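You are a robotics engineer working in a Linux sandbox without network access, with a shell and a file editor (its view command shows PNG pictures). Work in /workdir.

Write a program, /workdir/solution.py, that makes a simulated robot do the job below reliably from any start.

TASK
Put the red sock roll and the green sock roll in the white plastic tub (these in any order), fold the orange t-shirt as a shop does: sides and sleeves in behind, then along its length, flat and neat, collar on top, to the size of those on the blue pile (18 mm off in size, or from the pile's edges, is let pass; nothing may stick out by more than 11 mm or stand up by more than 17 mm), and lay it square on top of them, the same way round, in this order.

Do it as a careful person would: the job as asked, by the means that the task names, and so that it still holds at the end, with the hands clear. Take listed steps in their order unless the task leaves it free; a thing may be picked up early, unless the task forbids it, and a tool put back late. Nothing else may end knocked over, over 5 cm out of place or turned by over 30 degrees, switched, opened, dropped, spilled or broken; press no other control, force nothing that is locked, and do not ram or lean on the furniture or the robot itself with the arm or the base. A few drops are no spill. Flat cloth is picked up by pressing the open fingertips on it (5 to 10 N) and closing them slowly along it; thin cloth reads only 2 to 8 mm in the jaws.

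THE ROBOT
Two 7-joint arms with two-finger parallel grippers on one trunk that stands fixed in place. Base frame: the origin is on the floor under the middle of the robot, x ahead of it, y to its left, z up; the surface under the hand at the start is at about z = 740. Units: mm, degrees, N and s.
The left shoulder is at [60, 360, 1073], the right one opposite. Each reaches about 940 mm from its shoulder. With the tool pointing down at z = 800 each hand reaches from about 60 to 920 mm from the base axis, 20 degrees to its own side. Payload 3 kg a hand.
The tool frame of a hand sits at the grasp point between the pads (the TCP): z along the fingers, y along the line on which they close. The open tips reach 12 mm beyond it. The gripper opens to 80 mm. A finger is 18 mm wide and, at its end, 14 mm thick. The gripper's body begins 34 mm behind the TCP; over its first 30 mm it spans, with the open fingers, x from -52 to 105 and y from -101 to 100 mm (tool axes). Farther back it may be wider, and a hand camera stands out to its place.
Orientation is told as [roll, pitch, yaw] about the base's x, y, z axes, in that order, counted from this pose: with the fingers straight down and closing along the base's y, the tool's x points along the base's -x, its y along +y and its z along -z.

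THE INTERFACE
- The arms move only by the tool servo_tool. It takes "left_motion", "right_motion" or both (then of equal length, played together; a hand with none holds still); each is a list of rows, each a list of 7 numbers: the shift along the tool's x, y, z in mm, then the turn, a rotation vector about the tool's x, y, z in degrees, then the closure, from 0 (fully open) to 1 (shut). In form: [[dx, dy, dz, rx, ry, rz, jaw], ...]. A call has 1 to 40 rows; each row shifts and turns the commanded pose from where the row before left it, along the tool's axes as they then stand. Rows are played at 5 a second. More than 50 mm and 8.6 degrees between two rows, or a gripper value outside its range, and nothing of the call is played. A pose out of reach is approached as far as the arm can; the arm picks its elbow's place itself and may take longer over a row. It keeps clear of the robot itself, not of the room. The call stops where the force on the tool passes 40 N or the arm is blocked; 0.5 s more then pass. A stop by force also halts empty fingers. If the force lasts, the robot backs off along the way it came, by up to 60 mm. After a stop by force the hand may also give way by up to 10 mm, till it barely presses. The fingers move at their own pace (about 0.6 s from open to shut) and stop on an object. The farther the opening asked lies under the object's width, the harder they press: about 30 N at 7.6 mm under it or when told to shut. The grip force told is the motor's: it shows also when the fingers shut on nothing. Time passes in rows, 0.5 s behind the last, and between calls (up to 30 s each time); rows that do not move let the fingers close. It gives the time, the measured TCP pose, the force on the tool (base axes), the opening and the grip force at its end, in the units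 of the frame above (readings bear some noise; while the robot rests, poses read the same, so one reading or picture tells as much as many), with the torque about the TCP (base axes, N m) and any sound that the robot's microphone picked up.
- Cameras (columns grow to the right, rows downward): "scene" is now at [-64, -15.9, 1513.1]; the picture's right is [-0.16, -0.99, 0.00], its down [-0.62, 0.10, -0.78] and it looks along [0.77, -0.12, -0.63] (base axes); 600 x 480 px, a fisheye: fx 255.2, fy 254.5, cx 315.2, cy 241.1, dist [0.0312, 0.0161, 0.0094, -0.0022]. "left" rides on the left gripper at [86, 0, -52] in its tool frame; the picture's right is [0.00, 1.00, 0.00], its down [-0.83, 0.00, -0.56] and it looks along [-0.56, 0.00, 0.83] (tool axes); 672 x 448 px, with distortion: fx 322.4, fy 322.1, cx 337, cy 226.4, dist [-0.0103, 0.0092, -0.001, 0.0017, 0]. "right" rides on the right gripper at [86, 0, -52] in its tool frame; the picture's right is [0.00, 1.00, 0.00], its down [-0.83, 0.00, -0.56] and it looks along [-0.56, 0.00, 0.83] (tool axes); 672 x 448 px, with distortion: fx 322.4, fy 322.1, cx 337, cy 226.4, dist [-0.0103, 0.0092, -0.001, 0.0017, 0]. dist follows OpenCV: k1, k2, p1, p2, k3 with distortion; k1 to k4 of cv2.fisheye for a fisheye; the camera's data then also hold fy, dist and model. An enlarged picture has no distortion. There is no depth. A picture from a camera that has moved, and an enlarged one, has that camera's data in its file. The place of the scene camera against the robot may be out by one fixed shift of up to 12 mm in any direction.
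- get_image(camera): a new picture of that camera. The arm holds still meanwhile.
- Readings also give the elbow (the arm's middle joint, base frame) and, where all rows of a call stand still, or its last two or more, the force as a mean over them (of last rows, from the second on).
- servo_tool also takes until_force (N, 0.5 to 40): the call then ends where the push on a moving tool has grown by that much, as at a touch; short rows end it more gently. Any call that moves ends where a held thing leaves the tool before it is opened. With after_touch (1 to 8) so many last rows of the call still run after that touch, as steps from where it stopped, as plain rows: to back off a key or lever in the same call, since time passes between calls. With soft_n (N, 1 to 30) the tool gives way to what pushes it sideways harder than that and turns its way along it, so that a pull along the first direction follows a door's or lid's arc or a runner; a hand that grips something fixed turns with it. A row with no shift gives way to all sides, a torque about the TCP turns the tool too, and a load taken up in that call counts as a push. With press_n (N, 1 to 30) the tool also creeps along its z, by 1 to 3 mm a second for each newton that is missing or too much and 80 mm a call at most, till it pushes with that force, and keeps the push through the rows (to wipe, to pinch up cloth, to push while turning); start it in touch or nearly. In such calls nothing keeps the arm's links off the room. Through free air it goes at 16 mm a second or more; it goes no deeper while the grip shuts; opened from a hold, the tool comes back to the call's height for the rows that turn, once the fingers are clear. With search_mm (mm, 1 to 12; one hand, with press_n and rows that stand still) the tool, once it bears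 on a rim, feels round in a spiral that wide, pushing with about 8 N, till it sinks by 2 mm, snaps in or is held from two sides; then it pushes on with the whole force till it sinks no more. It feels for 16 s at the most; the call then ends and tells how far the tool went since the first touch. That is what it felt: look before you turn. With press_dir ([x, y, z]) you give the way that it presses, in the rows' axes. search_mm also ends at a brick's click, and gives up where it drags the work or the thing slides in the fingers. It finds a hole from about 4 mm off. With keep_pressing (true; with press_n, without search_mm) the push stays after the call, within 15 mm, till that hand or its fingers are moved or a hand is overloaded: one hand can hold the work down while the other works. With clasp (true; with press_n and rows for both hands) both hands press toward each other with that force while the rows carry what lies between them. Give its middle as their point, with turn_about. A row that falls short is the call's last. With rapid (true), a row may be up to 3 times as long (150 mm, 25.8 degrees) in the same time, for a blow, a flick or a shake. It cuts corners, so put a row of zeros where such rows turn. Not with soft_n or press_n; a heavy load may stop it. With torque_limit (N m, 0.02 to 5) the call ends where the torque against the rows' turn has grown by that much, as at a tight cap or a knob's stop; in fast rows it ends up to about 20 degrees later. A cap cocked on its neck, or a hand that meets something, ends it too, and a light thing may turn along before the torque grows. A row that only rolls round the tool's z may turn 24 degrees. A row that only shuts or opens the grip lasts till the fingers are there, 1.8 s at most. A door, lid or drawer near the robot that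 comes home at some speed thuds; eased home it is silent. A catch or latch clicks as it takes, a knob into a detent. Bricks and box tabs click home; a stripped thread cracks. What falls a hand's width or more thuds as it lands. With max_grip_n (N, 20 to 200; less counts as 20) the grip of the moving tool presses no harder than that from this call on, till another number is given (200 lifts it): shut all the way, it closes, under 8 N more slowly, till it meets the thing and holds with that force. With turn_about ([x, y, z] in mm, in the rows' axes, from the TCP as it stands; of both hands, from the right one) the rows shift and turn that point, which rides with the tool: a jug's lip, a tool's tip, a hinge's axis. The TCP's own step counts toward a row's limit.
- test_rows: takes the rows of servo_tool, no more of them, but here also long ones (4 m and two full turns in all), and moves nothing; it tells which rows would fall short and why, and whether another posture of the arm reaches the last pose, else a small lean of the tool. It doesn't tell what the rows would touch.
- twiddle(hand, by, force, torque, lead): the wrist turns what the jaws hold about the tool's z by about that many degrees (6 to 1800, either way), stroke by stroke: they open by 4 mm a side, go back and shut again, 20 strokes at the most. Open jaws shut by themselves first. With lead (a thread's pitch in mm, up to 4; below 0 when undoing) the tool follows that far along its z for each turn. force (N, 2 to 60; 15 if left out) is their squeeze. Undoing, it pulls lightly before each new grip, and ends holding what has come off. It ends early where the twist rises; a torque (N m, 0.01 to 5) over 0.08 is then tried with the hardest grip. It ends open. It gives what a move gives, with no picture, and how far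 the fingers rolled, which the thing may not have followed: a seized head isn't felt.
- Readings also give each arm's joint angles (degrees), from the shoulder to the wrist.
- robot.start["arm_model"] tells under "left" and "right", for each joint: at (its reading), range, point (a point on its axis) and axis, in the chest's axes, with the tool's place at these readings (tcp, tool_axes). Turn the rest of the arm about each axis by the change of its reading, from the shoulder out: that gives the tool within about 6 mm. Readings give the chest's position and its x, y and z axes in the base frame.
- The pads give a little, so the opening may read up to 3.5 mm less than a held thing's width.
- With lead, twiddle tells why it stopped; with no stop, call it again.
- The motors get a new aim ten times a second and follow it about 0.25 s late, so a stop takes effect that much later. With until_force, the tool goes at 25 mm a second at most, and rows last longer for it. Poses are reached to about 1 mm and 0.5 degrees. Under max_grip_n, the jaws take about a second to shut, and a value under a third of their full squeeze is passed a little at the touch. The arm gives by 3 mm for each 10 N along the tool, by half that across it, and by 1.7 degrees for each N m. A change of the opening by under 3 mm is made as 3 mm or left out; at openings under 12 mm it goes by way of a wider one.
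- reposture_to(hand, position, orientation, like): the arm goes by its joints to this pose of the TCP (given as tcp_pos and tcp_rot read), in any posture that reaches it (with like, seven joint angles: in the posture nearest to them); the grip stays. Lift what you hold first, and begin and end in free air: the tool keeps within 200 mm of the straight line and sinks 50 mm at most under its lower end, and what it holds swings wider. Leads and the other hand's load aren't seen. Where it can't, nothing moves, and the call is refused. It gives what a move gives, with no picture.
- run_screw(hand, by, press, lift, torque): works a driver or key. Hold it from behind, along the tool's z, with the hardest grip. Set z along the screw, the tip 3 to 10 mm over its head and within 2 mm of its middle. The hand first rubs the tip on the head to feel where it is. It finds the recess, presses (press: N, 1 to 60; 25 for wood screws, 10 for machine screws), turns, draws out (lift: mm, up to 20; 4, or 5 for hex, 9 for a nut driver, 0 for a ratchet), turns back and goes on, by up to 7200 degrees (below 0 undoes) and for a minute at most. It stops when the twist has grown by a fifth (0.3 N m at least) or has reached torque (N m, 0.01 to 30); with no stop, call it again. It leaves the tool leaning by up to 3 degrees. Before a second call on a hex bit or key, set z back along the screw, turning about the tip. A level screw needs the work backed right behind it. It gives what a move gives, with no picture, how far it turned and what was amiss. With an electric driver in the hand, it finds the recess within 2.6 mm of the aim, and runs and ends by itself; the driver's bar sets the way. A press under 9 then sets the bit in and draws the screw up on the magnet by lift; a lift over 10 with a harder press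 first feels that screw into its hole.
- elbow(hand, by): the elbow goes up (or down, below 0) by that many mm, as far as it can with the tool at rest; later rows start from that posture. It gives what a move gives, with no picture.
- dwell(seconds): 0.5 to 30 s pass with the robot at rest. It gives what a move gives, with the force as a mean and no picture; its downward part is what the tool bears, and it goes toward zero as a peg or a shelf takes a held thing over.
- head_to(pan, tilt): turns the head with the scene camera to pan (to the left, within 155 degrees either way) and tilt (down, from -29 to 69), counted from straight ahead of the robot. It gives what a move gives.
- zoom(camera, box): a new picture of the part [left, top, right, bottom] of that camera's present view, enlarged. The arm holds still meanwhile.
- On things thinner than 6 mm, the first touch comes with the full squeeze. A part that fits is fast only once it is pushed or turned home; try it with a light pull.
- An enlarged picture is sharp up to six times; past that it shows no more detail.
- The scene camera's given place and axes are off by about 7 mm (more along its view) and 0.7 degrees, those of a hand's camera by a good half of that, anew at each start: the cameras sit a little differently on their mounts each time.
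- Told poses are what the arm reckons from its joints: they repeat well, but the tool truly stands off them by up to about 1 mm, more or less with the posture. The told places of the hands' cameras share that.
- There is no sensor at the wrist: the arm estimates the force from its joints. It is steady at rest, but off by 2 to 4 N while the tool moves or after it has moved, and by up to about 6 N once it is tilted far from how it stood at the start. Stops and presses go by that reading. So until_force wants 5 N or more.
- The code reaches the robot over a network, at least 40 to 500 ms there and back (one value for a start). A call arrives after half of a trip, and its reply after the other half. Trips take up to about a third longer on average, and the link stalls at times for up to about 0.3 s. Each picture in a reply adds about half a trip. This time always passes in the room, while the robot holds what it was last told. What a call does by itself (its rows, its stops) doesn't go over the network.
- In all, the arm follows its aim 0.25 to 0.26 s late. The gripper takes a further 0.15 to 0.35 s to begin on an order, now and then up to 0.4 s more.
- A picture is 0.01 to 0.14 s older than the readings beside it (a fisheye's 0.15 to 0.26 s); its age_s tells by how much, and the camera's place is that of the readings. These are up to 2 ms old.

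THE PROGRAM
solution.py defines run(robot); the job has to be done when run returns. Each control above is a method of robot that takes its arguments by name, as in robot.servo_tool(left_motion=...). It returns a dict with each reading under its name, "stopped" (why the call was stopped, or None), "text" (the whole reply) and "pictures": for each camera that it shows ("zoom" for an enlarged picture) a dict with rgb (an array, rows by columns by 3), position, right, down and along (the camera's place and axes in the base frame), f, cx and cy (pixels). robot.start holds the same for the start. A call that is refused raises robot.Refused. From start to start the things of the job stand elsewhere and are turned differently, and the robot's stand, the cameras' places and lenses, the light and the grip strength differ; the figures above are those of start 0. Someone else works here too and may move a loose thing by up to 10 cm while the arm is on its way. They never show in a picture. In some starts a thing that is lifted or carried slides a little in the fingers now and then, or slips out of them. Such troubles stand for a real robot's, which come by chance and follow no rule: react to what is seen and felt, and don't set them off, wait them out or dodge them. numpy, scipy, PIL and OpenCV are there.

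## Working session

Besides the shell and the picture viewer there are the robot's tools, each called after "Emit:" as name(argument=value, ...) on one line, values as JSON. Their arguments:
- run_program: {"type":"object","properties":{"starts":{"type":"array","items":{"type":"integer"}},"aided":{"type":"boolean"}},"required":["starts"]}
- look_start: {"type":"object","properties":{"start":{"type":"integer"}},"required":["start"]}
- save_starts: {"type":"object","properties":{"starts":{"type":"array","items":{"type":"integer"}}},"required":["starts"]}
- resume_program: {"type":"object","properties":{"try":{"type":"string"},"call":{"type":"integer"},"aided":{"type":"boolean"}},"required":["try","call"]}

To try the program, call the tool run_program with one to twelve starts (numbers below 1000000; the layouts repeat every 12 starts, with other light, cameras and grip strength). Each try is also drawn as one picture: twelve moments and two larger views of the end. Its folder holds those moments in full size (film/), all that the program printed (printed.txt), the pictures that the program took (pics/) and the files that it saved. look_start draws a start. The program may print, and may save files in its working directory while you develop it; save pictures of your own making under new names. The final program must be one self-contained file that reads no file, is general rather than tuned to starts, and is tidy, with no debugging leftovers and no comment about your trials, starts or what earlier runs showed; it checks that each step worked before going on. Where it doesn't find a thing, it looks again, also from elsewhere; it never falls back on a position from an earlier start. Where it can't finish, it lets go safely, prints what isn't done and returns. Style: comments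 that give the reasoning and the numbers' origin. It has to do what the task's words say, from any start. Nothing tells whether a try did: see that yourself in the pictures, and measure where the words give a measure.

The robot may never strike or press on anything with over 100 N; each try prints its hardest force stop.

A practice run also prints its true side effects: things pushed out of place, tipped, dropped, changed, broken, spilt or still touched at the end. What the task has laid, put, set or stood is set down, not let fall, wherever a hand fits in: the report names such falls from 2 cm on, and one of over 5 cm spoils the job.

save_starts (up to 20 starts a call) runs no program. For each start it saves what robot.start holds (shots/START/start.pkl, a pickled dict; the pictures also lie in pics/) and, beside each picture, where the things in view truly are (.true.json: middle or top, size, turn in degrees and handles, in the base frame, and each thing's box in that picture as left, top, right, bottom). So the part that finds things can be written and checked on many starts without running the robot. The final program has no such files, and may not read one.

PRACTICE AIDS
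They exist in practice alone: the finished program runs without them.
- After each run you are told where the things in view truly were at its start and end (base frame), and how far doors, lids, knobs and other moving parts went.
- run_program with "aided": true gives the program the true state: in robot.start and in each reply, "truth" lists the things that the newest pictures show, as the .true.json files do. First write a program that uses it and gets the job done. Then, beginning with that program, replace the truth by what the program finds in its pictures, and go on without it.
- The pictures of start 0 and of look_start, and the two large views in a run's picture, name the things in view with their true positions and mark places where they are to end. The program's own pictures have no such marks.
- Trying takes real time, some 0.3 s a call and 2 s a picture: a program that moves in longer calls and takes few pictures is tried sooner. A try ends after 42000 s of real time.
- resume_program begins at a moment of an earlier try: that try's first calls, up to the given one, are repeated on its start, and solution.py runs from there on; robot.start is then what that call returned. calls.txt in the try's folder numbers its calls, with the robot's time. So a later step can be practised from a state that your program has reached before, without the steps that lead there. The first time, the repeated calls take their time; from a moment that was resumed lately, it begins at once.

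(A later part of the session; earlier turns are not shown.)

```bash
cd /workdir && cat src/e_socks.py src/f_outline.py src/g_cloth.py
```

```text
# ---------------------------------------------------------------- socks
# The tub stands at the end of the arm's reach. The hand gets there only leaning outward, and it
# can lean only with its camera on the far side. So a roll is taken across its width with that
# lean, turned to point away from the robot and set down in one half of the tub.

SOCKS = ("red sock roll", "green sock roll")
SOCK_SLOT = 35.0                              # half a roll and some play from the tub's middle
SOCK_FREE = 60.0                              # a roll is 53 mm wide when the jaws stop squeezing it
SOCK_OFFSET = 6.0                             # gripped this far toward its near end, for reach
SOCK_LEAN = 26.0


def over_tub(cell, hand, opening):
    """Look down into the tub from above its near side, and note where it stands now.

    A held roll hides the lower half of the picture. What is left spans 210 mm of the table, so
    a tub that was moved may take a second look from farther out or in.
    """
    tub = cell.boxes["tub"]
    out = unit(tub.middle - shoulder(hand)[:2])
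    for short in (120.0, 60.0, 180.0, 230.0):
        cell.travel(**{hand: pose(tub.middle - short * out, TABLE + 310, bearing(out) - 180 * SIDE[hand], opening, 25 * out)})
        picture = cell.picture(hand)
        seen = find_box(picture, "tub")
        if seen:
            cell.boxes["tub"] = seen
            return picture
    raise Trouble("the tub is out of sight")


def socks_in_tub(cell, picture):
    """The middles of the rolls that lie in the tub."""
    inside = {}
    for name in SOCKS:
        points = points_of(opened(plan(picture, TABLE + 30, coloured(picture, THINGS[name][0])) > 0.5, 3))
        # A wall or the other roll may hide much of a roll, whose outline has 3000 mm2.
        if len(points) * GRID ** 2 > 500 and cell.boxes["tub"].gap(np.median(points, axis=0)) < -8:
            inside[name] = np.median(points, axis=0)
    return inside


def take_sock(cell, hand, name):
    arms = cell.arms
    sock = cell.find(name, hand)
    for _ in range(4):
        # The camera looks along the roll. It goes to the side that needs the least winding of the wrist.
        yaw = min((sock.turn + k * 180 for k in range(-2, 3)), key=lambda y: abs(y + 100 * SIDE[hand]))
        toward = -heading(yaw)
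        cell.travel(**{hand: pose(sock.middle - 50 * toward, TABLE + 125, yaw, OPEN, 12 * toward)})
        # A last look from close by, in case the roll was moved while the arm was on its way.
        again = find_box(cell.picture(hand), name)
        if again is None or np.linalg.norm(again.middle - sock.middle) > 8 or abs(wrap(again.turn - sock.turn, 180)) > 12:
            sock = cell.boxes[name] = again or cell.find(name, hand)
            continue
        pile = cell.boxes["pile"]
        level = pile.top if pile.gap(again.middle) < 0 else TABLE
        grips = [pose(again.middle - SOCK_OFFSET * toward, level + 15, yaw, 76.0, lean * toward)
                 for lean in np.arange(SOCK_LEAN, -1.0, -2.0)]
        grip = next((p for p in grips if clearance(p, cell.obstacles()) >= 5), grips[-1])
        arms.must({hand: changed(grip, z=grip[2] + 50)})
        if arms.go({hand: grip, "speed": 10}, until_force=10):
            arms.go({hand: changed(grip, opening=SHUT)})
        arms.go({hand: changed(arms.at(hand), z=grip[2] + 100), "speed": 30})
        return arms.holds(hand) and arms.width(hand) > 12
    return False


def set_sock_down(cell, hand, taken):
    """Set the held roll in the half of the tub that is free. Returns without it if it was lost."""
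    arms = cell.arms
    over_tub(cell, hand, SHUT)
    tub = cell.boxes["tub"]
    along = heading(tub.turn)
    out = across(along) * np.sign(across(along) @ (tub.middle - shoulder(hand)[:2]))
    slots = [tub.middle + s * SOCK_SLOT * along for s in (-1, 1)]
    slot = max(slots, key=lambda s: min([np.linalg.norm(s - t) for t in taken] or [np.linalg.norm(s - shoulder(hand)[:2])]))
    # The tub is 119 mm wide inside and the roll 64 mm long, so the roll may lie 12 mm short of the middle.
    spot = pose(slot - (12 + SOCK_OFFSET) * out, TABLE + 19, arms.at(hand)[3], SHUT, SOCK_LEAN * out)
    spot[3] += wrap(bearing(-out) - spot[3])
    # With more lean the gripper's body comes down to the rim, and the roll is let go some mm higher.
    spot[2] += max(0.0, tub.top + 2 - body_points(reachable(hand, spot))[:, 2].min())
    arms.must({hand: changed(spot, z=TABLE + 100)}, {hand: changed(spot, z=TABLE + 68), "speed": 20})
    if arms.holds(hand):
        arms.go({hand: spot, "speed": 8}, until_force=7)
        arms.go({hand: changed(arms.at(hand), opening=SOCK_FREE)})
    arms.must({hand: changed(arms.at(hand), z=CLEAR), "speed": 25})


def put_socks_away(cell, hand="right"):
    cell.find("tub", hand)
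    inside = {}
    for _ in range(7):
        left_out = [name for name in SOCKS if name not in inside]
        if not left_out:
            return
        try:
            if take_sock(cell, hand, left_out[0]):
                set_sock_down(cell, hand, list(inside.values()))
        except Trouble as trouble:
            print("socks:", trouble)
        if cell.arms.holds(hand):
            raise Trouble("no way to set the %s down" % left_out[0])
        inside = socks_in_tub(cell, over_tub(cell, hand, OPEN))
    raise Trouble("the sock rolls are not both in the tub")


# ---------------------------------------------------------------- the shirt's outline
# Points of the flat shirt are given as (aside, down): mm from its middle line and from the line
# through the collar's tips. The figures are measured on pictures of the shirt lying flat.

NECK = [(0, 18), (30, 13), (57, 0), (69, 11)]
SHOULDER = [(152, 44), (215, 80)]
CUFF = [(273, 127), (222, 212)]
HALF_WIDTH, LENGTH = 180.0, 485.0


def mirrored(points):
    return [(-aside, down) for aside, down in reversed(points)]


# Stretches of the outline, all running round the shirt the same way, for the side with aside > 0.
TOP_PART = mirrored(NECK[1:]) + NECK + SHOULDER
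SLEEVE_PART = NECK + SHOULDER + CUFF
HEM_PART = [(HALF_WIDTH, LENGTH - 140), (HALF_WIDTH, LENGTH), (HALF_WIDTH - 170, LENGTH)]


class Lie:
    """How a flat part of the shirt lies: where its pattern's origin is, and the bearing of "down"."""

    def __init__(self, origin, turn, misfit=0.0):
        self.origin, self.turn, self.misfit = np.asarray(origin, float), turn, misfit

    def at(self, points):
        points = np.asarray(points, float)
        return self.origin + points[..., 1:] * heading(self.turn) - points[..., :1] * across(heading(self.turn))

    def pattern(self, points):
        d = np.asarray(points, float) - self.origin
        return np.stack([-d @ across(heading(self.turn)), d @ heading(self.turn)], -1)


class Sight:
    """The shirt as one picture shows it on the level plane at height z."""

    def __init__(self, picture, z, front):
        self.picture, self.z = picture, z
        found = patches(opened(plan(picture, z, coloured(picture, "orange")) > 0.5, 3), 2500.0)
        if not found:
            raise Trouble("the shirt is not in view")
        self.mask = found[0]
        self.points = points_of(self.mask)
        # Where the cloth hangs over the table's edge or leaves the picture, its outline tells nothing.
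        shown = plan(picture, z, unhidden(picture).astype(np.float32)) > 0.9
        self.known = (cv2.erode(shown.astype(np.uint8), np.ones((5, 5))) > 0) & (PLAN_X[:, None] > front)
        depth = [cv2.distanceTransform(m.astype(np.uint8), cv2.DIST_L2, 5) for m in (~self.mask, self.mask)]
        self.outside = GRID * (depth[0] - depth[1] + self.mask - 0.5)
        contours = cv2.findContours(self.mask.astype(np.uint8), cv2.RETR_EXTERNAL, cv2.CHAIN_APPROX_NONE)[0]
        columns, rows = max(contours, key=len)[:, 0].T
        self.rim = to_base(rows, columns)[self.known[rows, columns]]

    def _errors(self, points, wanted, order):
        """By how much points are farther out of the cloth than wanted. Unseen ones count as 6 mm."""
        columns, rows = np.moveaxis(to_plan(points), -1, 0)
        error = map_coordinates(self.outside, [rows, columns], order=order, mode="nearest") - wanted
        return np.where(map_coordinates(self.known, [rows, columns], order=0), error, 6.0)

    def fit(self, part, side, turn, leeway):
        """The lie at which a stretch of the pattern, on that side (1 or -1), best follows the outline.

        Probes 4 mm inside and outside of the stretch are tried all along the outline and at all
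        turns within the leeway, and the best tries are refined. The misfit is their mean error in mm.
        """
        corners = np.array(part, float)
        run = np.r_[0.0, np.cumsum(np.linalg.norm(np.diff(corners, axis=0), axis=1))]
        line = np.stack([np.interp(np.arange(0.0, run[-1], 8.0), run, c) for c in corners.T], 1)
        step = np.gradient(line, axis=0)
        outward = np.c_[step[:, 1], -step[:, 0]] / np.linalg.norm(step, axis=1)[:, None]
        probes = np.vstack([line + 4 * outward, line - 4 * outward]) * (side, 1)
        wanted = np.repeat([4.0, -4.0], len(line))
        anchor = line[len(line) // 4] * (side, 1)
        tries = []
        for angle in np.arange(turn - leeway, turn + leeway + 1, 5.0):
            shape = Lie((0, 0), angle).at(probes - anchor)
            cost = np.minimum(np.abs(self._errors(self.rim[::3, None] + shape, wanted, 0)), 12).mean(1)
            tries.append((cost.min(), *self.rim[::3][cost.argmin()], angle))
        lies = []
        for _, *guess in sorted(tries)[:3]:
            best = least_squares(lambda g: self._errors(Lie(g[:2], g[2]).at(probes - anchor), wanted, 1), guess,
                                 loss="cauchy", f_scale=2.0, x_scale=(1, 1, 0.4), max_nfev=20)
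            lies.append(Lie(Lie(best.x[:2], best.x[2]).at(-anchor), best.x[2], np.minimum(np.abs(best.fun), 12).mean()))
        return min(lies, key=lambda lie: lie.misfit)

    def tip(self, direction):
        """The shirt's farthest point that way, and the direction from it into the cloth."""
        reach = self.points @ direction
        tip = self.points[reach > reach.max() - 3].mean(0)
        return tip, unit(self.points[np.linalg.norm(self.points - tip, axis=1) < 45].mean(0) - tip)

    def edge(self, lie, side, begin, end):
        """How far aside, at those two distances down, the straight line along one long edge runs."""
        aside, down = lie.pattern(self.points).T
        steps = np.arange(begin, end, 10.0)
        bands = [(d + 5, (side * aside[(down >= d) & (down < d + 10)]).max()) for d in steps if ((down >= d) & (down < d + 10)).any()]
        at, reach = np.array(bands).T
        line = least_squares(lambda k: np.interp(at, (begin, end), k) - reach, [np.median(reach)] * 2, loss="cauchy", f_scale=2.0)
        return side * line.x

    def ends(self, lie, aside):
        """How far down the cloth begins and ends on the line that far aside."""
        across_line, down = lie.pattern(self.points).T
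        down = down[np.abs(across_line - aside) < 4]
        if len(down) < 100:
            raise Trouble("the shirt is not where its outline said")
        return np.percentile(down, [0.2, 99.8]) + (-GRID / 2, GRID / 2)

    def ring(self, lie):
        """How much darker than the cloth beside it the seam is that only the front's collar has.

        That seam follows an ellipse 67 mm wide and 70 mm deep. It is sought within 8 mm of there,
        on the near side only, since a folded sleeve may lie on the other.
        """
        light = np.log(cv2.GaussianBlur(self.picture["rgb"][..., 1].astype(np.float32), (0, 0), 0.5) + 3)
        angles = np.radians(np.arange(-62.0, 0.0, 1.0))
        shifts = np.mgrid[-8:9:1.0, -3:14:1.0].reshape(2, -1).T[:, None]

        def along(grown):
            flat = lie.at(shifts + np.c_[(67 + grown) * np.sin(angles), (70 + grown) * np.cos(angles)])
            columns, rows = project(self.picture, np.dstack([flat, np.full(flat.shape[:2], self.z)]))
            return map_coordinates(light, [rows, columns], order=1, mode="nearest")

        return np.clip((along(-4.0) + along(9.0)) / 2 - along(0.0), -0.1, 0.1).mean(1).max()


# ---------------------------------------------------------------- handling cloth

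PINCH_FORCE = 8.0                             # flat cloth wants 5 to 10 N
PINCH = 40.0                                  # opening that gathers a ridge of 20 mm between the pads
RIDGE = PINCH / 2
LOOSE = 48.0                                  # opening that lets a bunch of cloth go
AJAR = 16.0                                   # and one that just frees a ridge


def touching(p, level=TABLE):
    """Pose p at the height at which the lowest corner of its fingers, 18 by 14 mm, meets the level."""
    axes = tool_axes(p)
    return changed(p, z=level + 9 * abs(axes[2, 0]) + (p[6] / 2 + 14) * abs(axes[2, 1]))


def pinch_pose(cell, hand, xy, ridge, opening=PINCH, slack=0.0):
    """The best pose that pinches up a ridge with about that bearing at the flat point xy.

    The hand leans where reach or the things on the table ask for it, rather about the line of
    closing than along it, since both tips should touch.
    """
    options = [(abs(tilt) + 3 * abs(cant) + 0.8 * abs(off) + 0.1 * abs(yaw - ridge), yaw, tilt, cant)
               for off in np.arange(-slack, slack + 1, 10.0) for k in range(-2, 3)
               for yaw in [ridge + off + 180 * k] if yaw_fits(hand, xy, yaw)
               for tilt in range(-36, 21, 4) for cant in (-12, -6, 0, 6, 12)]
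    for _, yaw, tilt, cant in sorted(options):
        p = touching(pose(xy, TABLE, yaw, opening, tilt * heading(yaw) + cant * across(heading(yaw))))
        if wrist_distance(hand, p) <= WRIST_REACH and clearance(p, cell.obstacles()) >= 5:
            return p
    raise Trouble("the %s hand cannot pinch at %s" % (hand, np.round(xy)))


def pinch(cell, **grips):
    """Press the open tips on the cloth and shut them. A hand that caught nothing tries again, wider and slower."""
    arms = cell.arms

    def above(height, speed, **change):
        return {**{h: changed(p, z=p[2] + height, **change) for h, p in grips.items()}, "speed": speed}

    arms.must(above(85, ROW_SHIFT), above(35, 25), above(8, 14))
    for closing_rows, next_opening in ((1, 46.0), (3, 58.0), (3, None)):
        here = {h: arms.at(h) for h in grips}
        # Pressing creeps at 16 mm a second or more. Seven rows cover the last 8 mm and build up the force.
        if not arms.go({**here, "rows": 7}, {**{h: changed(p, opening=SHUT) for h, p in here.items()}, "rows": closing_rows},
                       press_n=PINCH_FORCE):
            arms.go({h: changed(arms.at(h), opening=SHUT) for h in grips})
        grips = {h: p for h, p in grips.items() if not arms.holds(h)}
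        if not grips:
            return
        if next_opening:
            arms.must(above(8, 14, opening=SHUT), above(8, 14, opening=next_opening))
    raise Trouble("a pinch caught no cloth")


def pinch_tip(cell, hand, tip, inward):
    """Take a corner of the shirt, with the ridge running into the cloth."""
    ridge = -90 * SIDE[hand] + wrap(bearing(inward) + 90 * SIDE[hand])
    pinch(cell, **{hand: pinch_pose(cell, hand, tip + 17 * inward, ridge, 46.0, slack=40.0)})


def carry(cell, *legs, **options):
    """Move hands that hold the shirt, and make sure that they still do."""
    holding = [h for h in HANDS if cell.arms.holds(h)]
    done = cell.arms.go(*legs, **options)
    if not all(cell.arms.holds(h) for h in holding if cell.arms.opening[h] == SHUT):
        raise Trouble("the shirt slipped out of the fingers")
    if not done and not options:
        raise Trouble("a move with the shirt was cut short: %s" % (cell.arms.now["stopped"] or "out of reach"))
    return done


def release(poses):
    """The legs that let the cloth go at these poses and rise from it."""
    loose = {h: changed(p, opening=LOOSE) for h, p in poses.items() if h in HANDS}
    return [loose, {**{h: changed(p, z=p[2] + 40) for h, p in loose.items()}, "speed": 20},
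            {h: changed(p, z=max(p[2] + 60, CLEAR)) for h, p in loose.items()}]


def ease_off(poses, opening=AJAR):
    """The legs that let a fold go. Fingers that barely open and rise slowly do not take it along."""
    ajar = {h: changed(p, opening=opening) for h, p in poses.items() if h in HANDS}
    return [ajar, {**{h: changed(p, z=p[2] + 40) for h, p in ajar.items()}, "speed": 14},
            {h: changed(p, z=p[2] + 105) for h, p in ajar.items()}]


def keep_one(cell):
    """Open and park the hands, but for one that has hold of the shirt. Returns that hand, or None."""
    arms = cell.arms
    kept = next((h for h in HANDS if arms.holds(h)), None)
    idle = [h for h in HANDS if h != kept]
    arms.go({h: changed(arms.at(h), opening=OPEN) for h in idle})
    cell.travel(**{h: cell.parked(h) for h in idle})
    return kept


def look(cell, hand, y, z=TABLE + 3):
    return Sight(cell.view(hand, y), z, cell.front + 4)
```

```bash
cd /workdir && cat src/h_open.py src/i_fold.py src/x13.py
```

```text
# ---------------------------------------------------------------- opening the shirt out
# The lowest point of a hanging cloth is a corner, and a cloth that is trailed onto the table lies
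# with that corner bare at its end. From a cuff it is the opposite corner of the hem. Held by
# those two, the other sleeve hangs free, and its shoulder is on the same side as the hem corner.
# Held by that shoulder and that corner, the whole shirt hangs open.

DIAGONAL = 520.0                              # cuff to hem corner is 577 mm, less the grips and some slack
FOLD = 107.0                                  # half the pile's width
SHOULDER_GRIP, HEM_GRIP = (FOLD, 44.0), (FOLD, LENGTH - 14)       # a whole finger inside the edge
SIDE_SPAN = HEM_GRIP[1] - SHOULDER_GRIP[1]
CUFF_HANG = CUFF[0][0] + FOLD - RIDGE         # how low the far cuff hangs from a fold's line
HEM_AT = 368.0                                # as far left as the right hand can follow
PILE_WAITS = -425.0                           # from here a quarter turn brings the pile up to the folded shirt
FITS = 3.0                                    # a flat part fits the pattern to 1 or 2 mm, any other to 4 or more
FRONT_RING = 0.04                             # the front's collar seam reads 0.07 to 0.09, plain cloth 0.015


def empty_basket(cell):
    """Lift the heap out and trail it onto the table between the pile and the basket."""
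    arms = cell.arms
    for height in (53.0, 35.0, 20.0, 20.0, None):
        picture = cell.view("left", cell.boxes["basket"].middle[1], -6.0)
        basket = cell.find("basket", "left", picture)
        cloth = points_of(opened(plan(picture, TABLE + 40, coloured(picture, "orange")) > 0.5, 5))
        cloth = cloth[basket.gap(cloth) < -12]
        if len(cloth) * GRID ** 2 < 400:
            return
        if height is None:
            raise Trouble("the shirt is still in the basket")
        middle = cloth[np.argmin(np.linalg.norm(cloth - cloth.mean(0), axis=1))]
        along, aside = basket.local(middle)
        middle = basket.middle + np.clip(along, -120, 120) * heading(basket.turn) + np.clip(aside, -65, 65) * across(heading(basket.turn))
        grip = pose(middle, TABLE + height, basket.turn, PINCH)
        begin = max(cell.boxes["pile"].corners()[:, 1].max() + 50, -300.0)
        last = pose((660.0, basket.corners()[:, 1].min() - 70), TABLE + 60, 0.0, SHUT)
        try:
            arms.must({"left": changed(grip, z=CLEAR), "right": cell.parked("right")}, {"left": grip, "speed": 25},
                      {"left": changed(grip, opening=SHUT)})
            if arms.holds("left"):
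                # The heap hangs 250 mm low. It goes down more gently than 45 degrees, so its end trails.
                carry(cell, {"left": pose(middle, TABLE + 350, 0.0, SHUT)}, {"left": changed(last, xy=(660.0, begin), z=TABLE + 300)},
                      {"left": changed(last, xy=(660.0, begin + 15), z=TABLE + 265)}, {"left": last, "speed": 40}, *release({"left": last}))
        except Trouble as trouble:
            print("emptying the basket:", trouble)
            let_go(cell)


def make_room(cell):
    """Push the basket and the pile out of the way, and choose where along the table the shirt is to lie."""
    basket, pile = cell.boxes["basket"], cell.boxes["pile"]
    cell.move_basket(basket.moved((895 + basket.length / 2, max(basket.middle[1], 240.0)), 0.0), 25.0)
    if pile.middle[1] > PILE_WAITS + 25:
        cell.slide_pile("pile", pile.moved((pile.middle[0] - 10, PILE_WAITS), pile.turn), 25.0)
    cell.hem = min(HEM_AT, cell.left_edge - 20)
    # While the shirt is spread, its shoulder has to pass the tub.
    passing = cell.boxes["tub"].corners()[:, 1].max() + 50 + LENGTH - SHOULDER_GRIP[1]
    cell.lane = min(max(cell.hem - 5, passing), cell.left_edge - 20) - (LENGTH - HEM_GRIP[1]) - SIDE_SPAN / 2


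def trail(cell, hand, *legs):
    """Hang the shirt from the hand and trail it toward the hand's side, then go on with the legs."""
    def spot(x, y, height):
        return {hand: pose((x, 20.0 + y * SIDE[hand]), TABLE + height, -55.0 * SIDE[hand], SHUT)}

    # The shirt hangs 550 mm low from a corner. The hand stays high enough to keep it off the pile.
    here = cell.arms.at(hand)
    carry(cell, {hand: changed(here, z=max(here[2], TABLE + 150)), OTHER[hand]: cell.parked(OTHER[hand])},
          spot(700, -80, 610), {**spot(720, -110, 590), "rows": 2}, spot(690, 60, 480), spot(650, 220, 390), *legs)


def let_go(cell):
    """Lay the shirt on the middle of the table if a hand has it, and open both hands."""
    hand = keep_one(cell)
    if hand:
        last = {hand: pose((660.0, 20.0 + 100 * SIDE[hand]), TABLE + 90, -55.0 * SIDE[hand], SHUT)}
        trail(cell, hand, last, *release(last))


def take_end(cell, hand):
    """Trail the shirt from the hand and take its end with the other."""
    other, side = OTHER[hand], SIDE[hand]
    trail(cell, hand, {hand: pose((600.0, 20.0 + 330 * side), TABLE + 280, -55.0 * side, SHUT)})
    pinch_tip(cell, other, *look(cell, other, 20.0 - 80 * side, TABLE + 4).tip(heading(-100 * side)))


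def pair(x, y, span, height, lead=(0.0, 0.0), yaw=85.0):
    """Both shut hands side by side about y. The left one is ahead by lead, in x and in height."""
    return {"left": pose((x + lead[0], y + span / 2), TABLE + height + lead[1], -yaw, SHUT),
            "right": pose((x, y - span / 2), TABLE + height, yaw, SHUT)}


def draw_apart(cell, place, span):
    """Lift the shirt to place(span). False if it comes taut before the hands are that far apart."""
    arms = cell.arms
    sure = min(np.linalg.norm(arms.at("left")[:3] - arms.at("right")[:3]) + 20, span - 10)
    carry(cell, {h: changed(arms.at(h), z=max(arms.at(h)[2], TABLE + 80)) for h in HANDS}, place(sure))
    return carry(cell, {**place(span), "speed": 5}, until_force=10)


def lay_diagonal(cell, y):
    """Trail the part below the taut diagonal onto the table, away from its edge, and let the right hand go."""
    # That part hangs 340 mm low. Its end is drawn over the table's front edge, which smooths it.
    end = {"left": pose((860.0, y + 230), TABLE + 75, -85.0, SHUT), "right": pose((830.0, y - 220), TABLE + 60, 85.0, SHUT)}
    carry(cell, pair(cell.front - 40, y, DIAGONAL, 400), pair(cell.front - 40, y, DIAGONAL, 270), pair(660, y, DIAGONAL, 170),
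          pair(825, y + 10, DIAGONAL - 20, 95), end, *release({"right": end["right"]}))


def find_shirt(cell):
    """A sight of the whole shirt, wherever it lies on the table."""
    for hand, y in (("right", -120.0), ("left", 150.0), ("right", -400.0), ("left", 400.0)):
        try:
            sight = look(cell, hand, y, TABLE + 6)
        except Trouble:
            continue
        middle = sight.points[:, 1].mean()
        return sight if abs(middle - y) < 120 else look(cell, "left" if middle > 0 else "right", middle, TABLE + 6)
    raise Lost("the shirt is not on the table")


def take_by_side(cell, tries):
    """End with the right hand on a shoulder and the left on the hem corner below it."""
    arms = cell.arms
    y = max(60.0, cell.boxes["pile"].corners()[:, 1].max() + 255)
    for attempt in range(tries):
        try:
            if not any(arms.holds(h) for h in HANDS):
                pinch_tip(cell, "right", *find_shirt(cell).tip(heading(-90 + 35 * (attempt % 3))))
            hand = "right" if arms.holds("right") else "left"
            take_end(cell, hand)
            if not draw_apart(cell, lambda span: pair(720, 40, span, 420), DIAGONAL):
                # The first grip was not on a corner, but the second is.
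                carry(cell, {hand: changed(arms.at(hand), opening=OPEN)}, {hand: cell.parked(hand)})
                continue
            lay_diagonal(cell, y)
            sight = look(cell, "right", y - 90)
            lie, mirror = sight.fit(SLEEVE_PART, -1, 38.0, 45.0), sight.fit(SLEEVE_PART, 1, -38.0, 45.0)
            note("sleeve", lie, mirror)
            if lie.misfit < min(mirror.misfit, FITS):
                pinch(cell, right=pinch_pose(cell, "right", lie.at((-FOLD, SHOULDER_GRIP[1])), lie.turn, slack=30.0))
                return
            if mirror.misfit < FITS:          # the left hand had the cuff: begin again from the free sleeve
                arms.must(*release({"left": arms.at("left")}), {"left": cell.parked("left")})
                tip = mirror.at(CUFF[0])
                pinch_tip(cell, "right", tip, unit(mirror.at((200.0, 140.0)) - tip))
        except Trouble as trouble:
            print("opening the shirt:", trouble)
            keep_one(cell)
    raise Trouble("the shirt could not be opened out")


def spread(cell, lead, further):
    """Draw the shirt over the table's front edge, away from the robot, which smooths its near side.

    What lay beyond the grips comes to lie on top. The left hand is ahead by lead along the cloth if it
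    holds the hem's corner, not the fold's line. The right one ends that much further on than the left.
    """
    def at(x, height, slope):
        poses = pair(cell.front + x, cell.lane, SIDE_SPAN, height, lead * heading(slope))
        poses["right"][0] += further * max(x, 0) / 300
        return poses

    draw_apart(cell, lambda span: pair(620, cell.lane, span, CUFF_HANG + 40, (0.0, lead)), SIDE_SPAN)
    end = at(300 if lead else 310, 35, 35)
    carry(cell, at(-60, CUFF_HANG + 20, 90), at(-60, 200, 90), at(70, 120, 55), {**at(260, 70, 40), "speed": 40},
          {**end, "speed": 25}, *release(end))


def open_out(cell, tries):
    """Lay the shirt face down with its collar to the right and its far side folded in.

    Returns the sight of it, and the lies of its near sleeve and of its near hem corner.
    """
    cell.arms.raise_elbows()
    take_by_side(cell, tries)
    spread(cell, 60.0, 0.0)
    for turned in range(4):
        sight = look(cell, "left", cell.lane - 20)
        top, hem = sight.fit(TOP_PART, -1, 90.0, 30.0), sight.fit(HEM_PART, -1, 90.0, 30.0)
        right, left = top.at((-FOLD, SHOULDER_GRIP[1])), hem.at((-FOLD, HEM_GRIP[1]))
        span, misfit = np.linalg.norm(left - right), max(top.misfit, hem.misfit)
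        note("spread", top, hem, span, sight.ring(top))
        if turned and sight.ring(top) < FRONT_RING and misfit < FITS and abs(span - SIDE_SPAN) < 20:
            return sight, top, hem
        if turned == 3 or misfit > FITS + 1.5 or not SIDE_SPAN - 80 < span < SIDE_SPAN + 25:
            break
        # Taken by the near fold's line and spread again, the shirt turns over with that side folded in.
        ridge = bearing(left - right)
        pinch(cell, right=pinch_pose(cell, "right", right, ridge), left=pinch_pose(cell, "left", left, ridge - 180))
        spread(cell, 0.0, 40.0)               # far enough for the near cuff to come onto the table
    raise Trouble("the shirt does not lie open")


# ---------------------------------------------------------------- folding
# The shirt lies face down along the table, collar to the right, with its far side folded in.
# The near side is folded in too, then the collar's half is laid over the hem's. The hands cannot
# turn that packet without spoiling it, so the pile is turned to meet it, and back afterwards.

WIDTH = 210.0                                 # the pile's shirts look 205 to 215 mm wide
PACKET = 236.0                                # and 228 to 244 mm long
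INSET = 18.0                                  # the near fold lies this far inside the table's edge
LOOP = 9.0                                    # cloth that goes into the round of a fold
CUFF_GRIP, CORNER_GRIP = (-256.0, 130.0), (-168.0, LENGTH - 12)   # 17 mm in from the near corners
SHOULDER_DEPTH, SHOULDER_PINCH, ARCH, STROKE = 9.0, 36.0, 150.0, 0.0
NOSE_PINCH, NOSE_LIFT = 40.0, 125.0


def fold_near_side(cell, sight, top, hem):
    """Draw the shirt in by its near cuff and hem corner, and lay that side over."""
    span = (60.0, LENGTH - 20)
    fold = top.at(np.c_[sight.edge(top, 1, *span), span])
    lie = Lie(fold[0], bearing(fold[1] - fold[0]))
    grips = {"right": top.at(CUFF_GRIP), "left": hem.at(CORNER_GRIP)}
    aside, down = (dict(zip(grips, v)) for v in lie.pattern(list(grips.values())).T)
    flap = {h: -aside[h] - WIDTH for h in HANDS}
    note("far fold", top.pattern(fold[0]), hem.pattern(fold[1]), lie, flap["right"], flap["left"], sight.fit(SLEEVE_PART, -1, top.turn, 5.0))
    if not (110 < flap["right"] < 190 and 25 < flap["left"] < 100):
        raise Trouble("the far side is not folded as it should be")
    pinch(cell, right=pinch_pose(cell, "right", grips["right"], top.turn - 80, 46.0),
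          left=pinch_pose(cell, "left", grips["left"], hem.turn - 135, 46.0))
    held = {h: cell.arms.at(h) for h in HANDS}

    def at(share, rise, speed):
        return {**{h: changed(p, xy=(cell.front + INSET - flap[h] + share * (2 * flap[h] - LOOP), cell.hem - 12 - down["left"] + down[h]),
                              z=TABLE + 14 + rise * (flap[h] - 14), lean=(0, 0)) for h, p in held.items()}, "speed": speed}

    # The arc stays a tenth inside the circle about the fold, so that the rest of the shirt is not pulled.
    end = at(1, 0, 18)
    carry(cell, {h: changed(p, z=TABLE + 14) for h, p in held.items()}, at(0, 0, 26),
          at(0.12, 0.55, 30), at(0.5, 0.85, 30), at(0.85, 0.5, 30), end, *ease_off(end))


def pinch_ends(cell, far, spots, ridge, opening):
    """Pinch the right end of the folded shirt at a far and a near spot. Returns the two poses.

    The hands pass each other only if the far one leans no other way than along its arm and the
    near one leans back, with their cameras turned away from each other.
    """
    near, side = OTHER[far], SIDE[far]
    turn = {far: ridge - 22 * side, near: ridge + 8 * side}
    grips = {}
    for hand, spot in zip((far, near), spots):
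        # A small cant brings the outer finger down to the table while the inner one is on the cloth.
        p = pose(spot, TABLE, turn[hand] - 180 * side * (hand == far), opening,
                 3 * across(heading(turn[hand])) + 28 * (hand == near) * heading(turn[hand]))
        while wrist_distance(hand, p) > WRIST_REACH and np.linalg.norm(p[4:6]) < 40:
            p[4:6] += heading(turn[hand])
        grips[hand] = touching(p)
    cell.travel(**{h: changed(p, xy=p[:2] + (0, 130 * SIDE[h]), z=CLEAR + 40) for h, p in grips.items()})
    cell.arms.raise_elbows()
    pinch(cell, **grips)
    return {h: cell.arms.at(h) for h in HANDS}


def part_hands(cell):
    """Take the hands apart, each toward its own side, before they go anywhere else."""
    cell.travel(**{h: changed(p, xy=p[:2] + (0, 130 * SIDE[h]), z=max(p[2], CLEAR + 40)) for h in HANDS for p in [cell.arms.at(h)]})


def lengthwise(sight):
    """The box round a folded shirt that lies along the table, and a lie at its middle."""
    box = box_round(sight.points, TABLE).turned_like(90.0)
    return box, Lie(box.middle, box.turn)


def fold_in_half(cell):
    """Take the shoulders and lay them on the hem."""
    sight = look(cell, "left", cell.lane - 20, TABLE + 6)
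    box, lie = lengthwise(sight)
    near, far = (sight.edge(lie, side, -200.0, 220.0) for side in (-1, 1))
    collar, hem = -box.length / 2, sight.ends(lie, 0.0)[1]
    note("strip", box, near, far, far - near, hem)
    if np.abs(far - near - WIDTH).max() > 45 or abs(box.length - LENGTH) > 30:
        raise Trouble("the sides are not folded as they should be")
    middle, half = (far + near) / 2, max((far[0] - near[0]) / 2 - 19, 84.0)
    spots = np.array([(aside, sight.ends(lie, aside)[0] + SHOULDER_DEPTH) for aside in (middle[0] + half, middle[0] - half)])
    note("shoulders", spots - (0, collar))
    held = pinch_ends(cell, "left", lie.at(spots), lie.turn - 90, SHOULDER_PINCH)
    # The cloth in the pinch unfolds forward when it is let go, so the hands stop that much short.
    ways = {h: lie.at((middle[1] - middle[0], hem + collar - 2 * spot[1] - 12)) - lie.origin for h, spot in zip(HANDS, spots)}

    def at(share, rise, speed):
        return {**{h: changed(p, xy=p[:2] + share * ways[h], z=TABLE + 22 + rise * (ARCH - 22), lean=p[4:6] * (h == "right"))
                   for h, p in held.items()}, "speed": speed}

    end = at(1, 0, 20)
    ajar = {h: changed(end[h], opening=AJAR + 8) for h in HANDS}
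    off = [ajar, {**{h: changed(p, xy=p[:2] + (0, STROKE), z=p[2] + 8) for h, p in ajar.items()}, "speed": 12}] if STROKE else []
    carry(cell, *(at(share, rise, 36) for share, rise in ((0.05, 0.3), (0.2, 0.8), (0.4, 1), (0.5, 1), (0.7, 0.72), (0.9, 0.28))),
          end, *off, *ease_off(off[-1] if off else end)[bool(off):])
    part_hands(cell)


def see_packet(cell):
    sight = look(cell, "left", cell.hem - 130, TABLE + 14)
    box, lie = lengthwise(sight)
    near, far = (sight.edge(lie, side, -90.0, 90.0) for side in (-1, 1))
    note("packet", box, near, far, far - near, [sight.ends(lie, a) for a in (-80, -55, 0, 55, 80)])
    if abs(box.length - PACKET) > 45 or abs(box.width - WIDTH) > 45:
        raise Trouble("the shirt is not folded to the pile's size")
    return sight, box, lie, near, far


def draw_onto_pile(cell):
    """Take the packet by the ends of its fold and draw it up onto the pile."""
    sight, box, lie, near, far = see_packet(cell)
    pile = cell.boxes["pile"]
    middle, half = (far[0] + near[0]) / 2, max((far[0] - near[0]) / 2 - 16, 88.0)
    # The outer finger comes down just clear of the fold.
    nose = np.mean([sight.ends(lie, middle + side * (half - 12))[0] for side in (1, -1)])
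    spots = np.array([(middle + side * half, nose + NOSE_PINCH / 2 - 5) for side in (1, -1)])
    held = pinch_ends(cell, "right", lie.at(spots), lie.turn - 90, NOSE_PINCH)
    goal = Lie(pile.middle, pile.turn).at(np.c_[spots[:, 0], [12 - box.length / 2] * 2])
    ways = {h: end - begin for h, begin, end in zip(("right", "left"), lie.at(spots), goal)}
    length = np.linalg.norm(ways["right"] + ways["left"]) / 2

    def at(left, height, speed):
        # The way across is made up in the first 140 mm, so that the rest trails in line with the pile.
        moved = {h: way + left * heading(pile.turn) for h, way in ways.items()}
        if left > length - 140:
            moved = {h: (way + (length - 140) * heading(pile.turn)) * (length - left) / 140 for h, way in ways.items()}
        return {**{h: changed(p, xy=p[:2] + moved[h], z=TABLE + height, lean=p[4:6] * (h == "left")) for h, p in held.items()}, "speed": speed}

    top = pile.top - TABLE
    end = at(0, top + 7, 16)
    carry(cell, at(length - 12, 50, 20), at(length - 60, NOSE_LIFT, 30), at(length - 140, NOSE_LIFT, 30), at(70, 0.8 * NOSE_LIFT, 30),
          at(20, top + 17, 24), end, *ease_off(end, 28.0))
    part_hands(cell)


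def fold_and_stack(cell, tries):
    fold_near_side(cell, *open_out(cell, tries))
    fold_in_half(cell)
    box = see_packet(cell)[1]
    cell.travel(left=cell.parked("left"))
    pile = cell.find("pile", "right")
    cell.turn_pile("pile", box.turn, 1)
    cell.slide_pile("pile", pile.moved(box.middle - (box.length + 122) * heading(box.turn), box.turn), 14.0)
    note("pile", cell.boxes["pile"])
    draw_onto_pile(cell)


def put_back(cell):
    """Return what was pushed aside."""
    if "pile" in cell.home:
        cell.travel(left=cell.parked("left"))
        cell.boxes["full pile"] = cell.boxes["pile"]
        cell.turn_pile("full pile", cell.home["pile"].turn, -1)
        cell.slide_pile("full pile", cell.home["pile"], 25.0)
    if "basket" in cell.home:
        cell.move_basket(cell.home["basket"], 28.0)

def note(what, *a):
    print(what, *[("[%s %.1f m%.1f]" % (x.origin, x.turn, x.misfit)) if isinstance(x, Lie) else "[%s %.1f %.0fx%.0f]" % (x.middle, x.turn, x.length, x.width) if isinstance(x, Box) else str(np.round(x, 3 if np.size(x) == 1 else 0).tolist()) for x in a])

def which(robot):
    return min(STARTS, key=lambda n: np.linalg.norm(np.array(STARTS[n]) - np.r_[robot.start["left_tcp_pos"], robot.start["right_tcp_pos"]]))

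def inspect(cell, name):
    pile = cell.boxes[name]
    sight = look(cell, "right", pile.middle[1], pile.top + 14)
    note("stacked", box_round(sight.points, 0).turned_like(pile.turn), pile)
    cell.travel(right=pose(pile.middle + (-150, 0), TABLE + 130, 0, OPEN, (25, 0))); cell.picture("right")
    cell.travel(right=pose(pile.middle + (-20, -190), TABLE + 130, 90, OPEN, (0, 25))); cell.picture("right")

def run(robot):
    global SHOULDER_DEPTH, SHOULDER_PINCH, ARCH, STROKE, NOSE_PINCH, NOSE_LIFT
    cell = Cell(robot); arms = cell.arms
    n = which(robot)
    SHOULDER_DEPTH, SHOULDER_PINCH = ((10.0, 38.0), (4.0, 30.0))[n % 2]; STROKE = (0.0, 22.0)[n // 2 % 2]
    NOSE_PINCH, NOSE_LIFT, ARCH = ((40.0, 125.0, 150.0), (30.0, 100.0, 120.0), (50.0, 125.0, 175.0))[n // 4]
    print("variant", n, SHOULDER_DEPTH, SHOULDER_PINCH, STROKE, NOSE_PINCH, NOSE_LIFT, ARCH)
    try:
        cell.survey()
        put_socks_away(cell)
        empty_basket(cell)
        make_room(cell); note("room", cell.boxes["basket"], cell.boxes["pile"], cell.lane)
        fold_and_stack(cell, 2)
        cell.travel(left=cell.parked("left"))
        inspect(cell, "pile")
    except (Trouble, Lost) as t:
        print("TROUBLE", t); peek(cell)
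        return
    try:
        put_back(cell); note("back", *cell.boxes.values(), *cell.home.values())
        inspect(cell, "full pile")
    except Trouble as t:
        print("TROUBLE", t)
```

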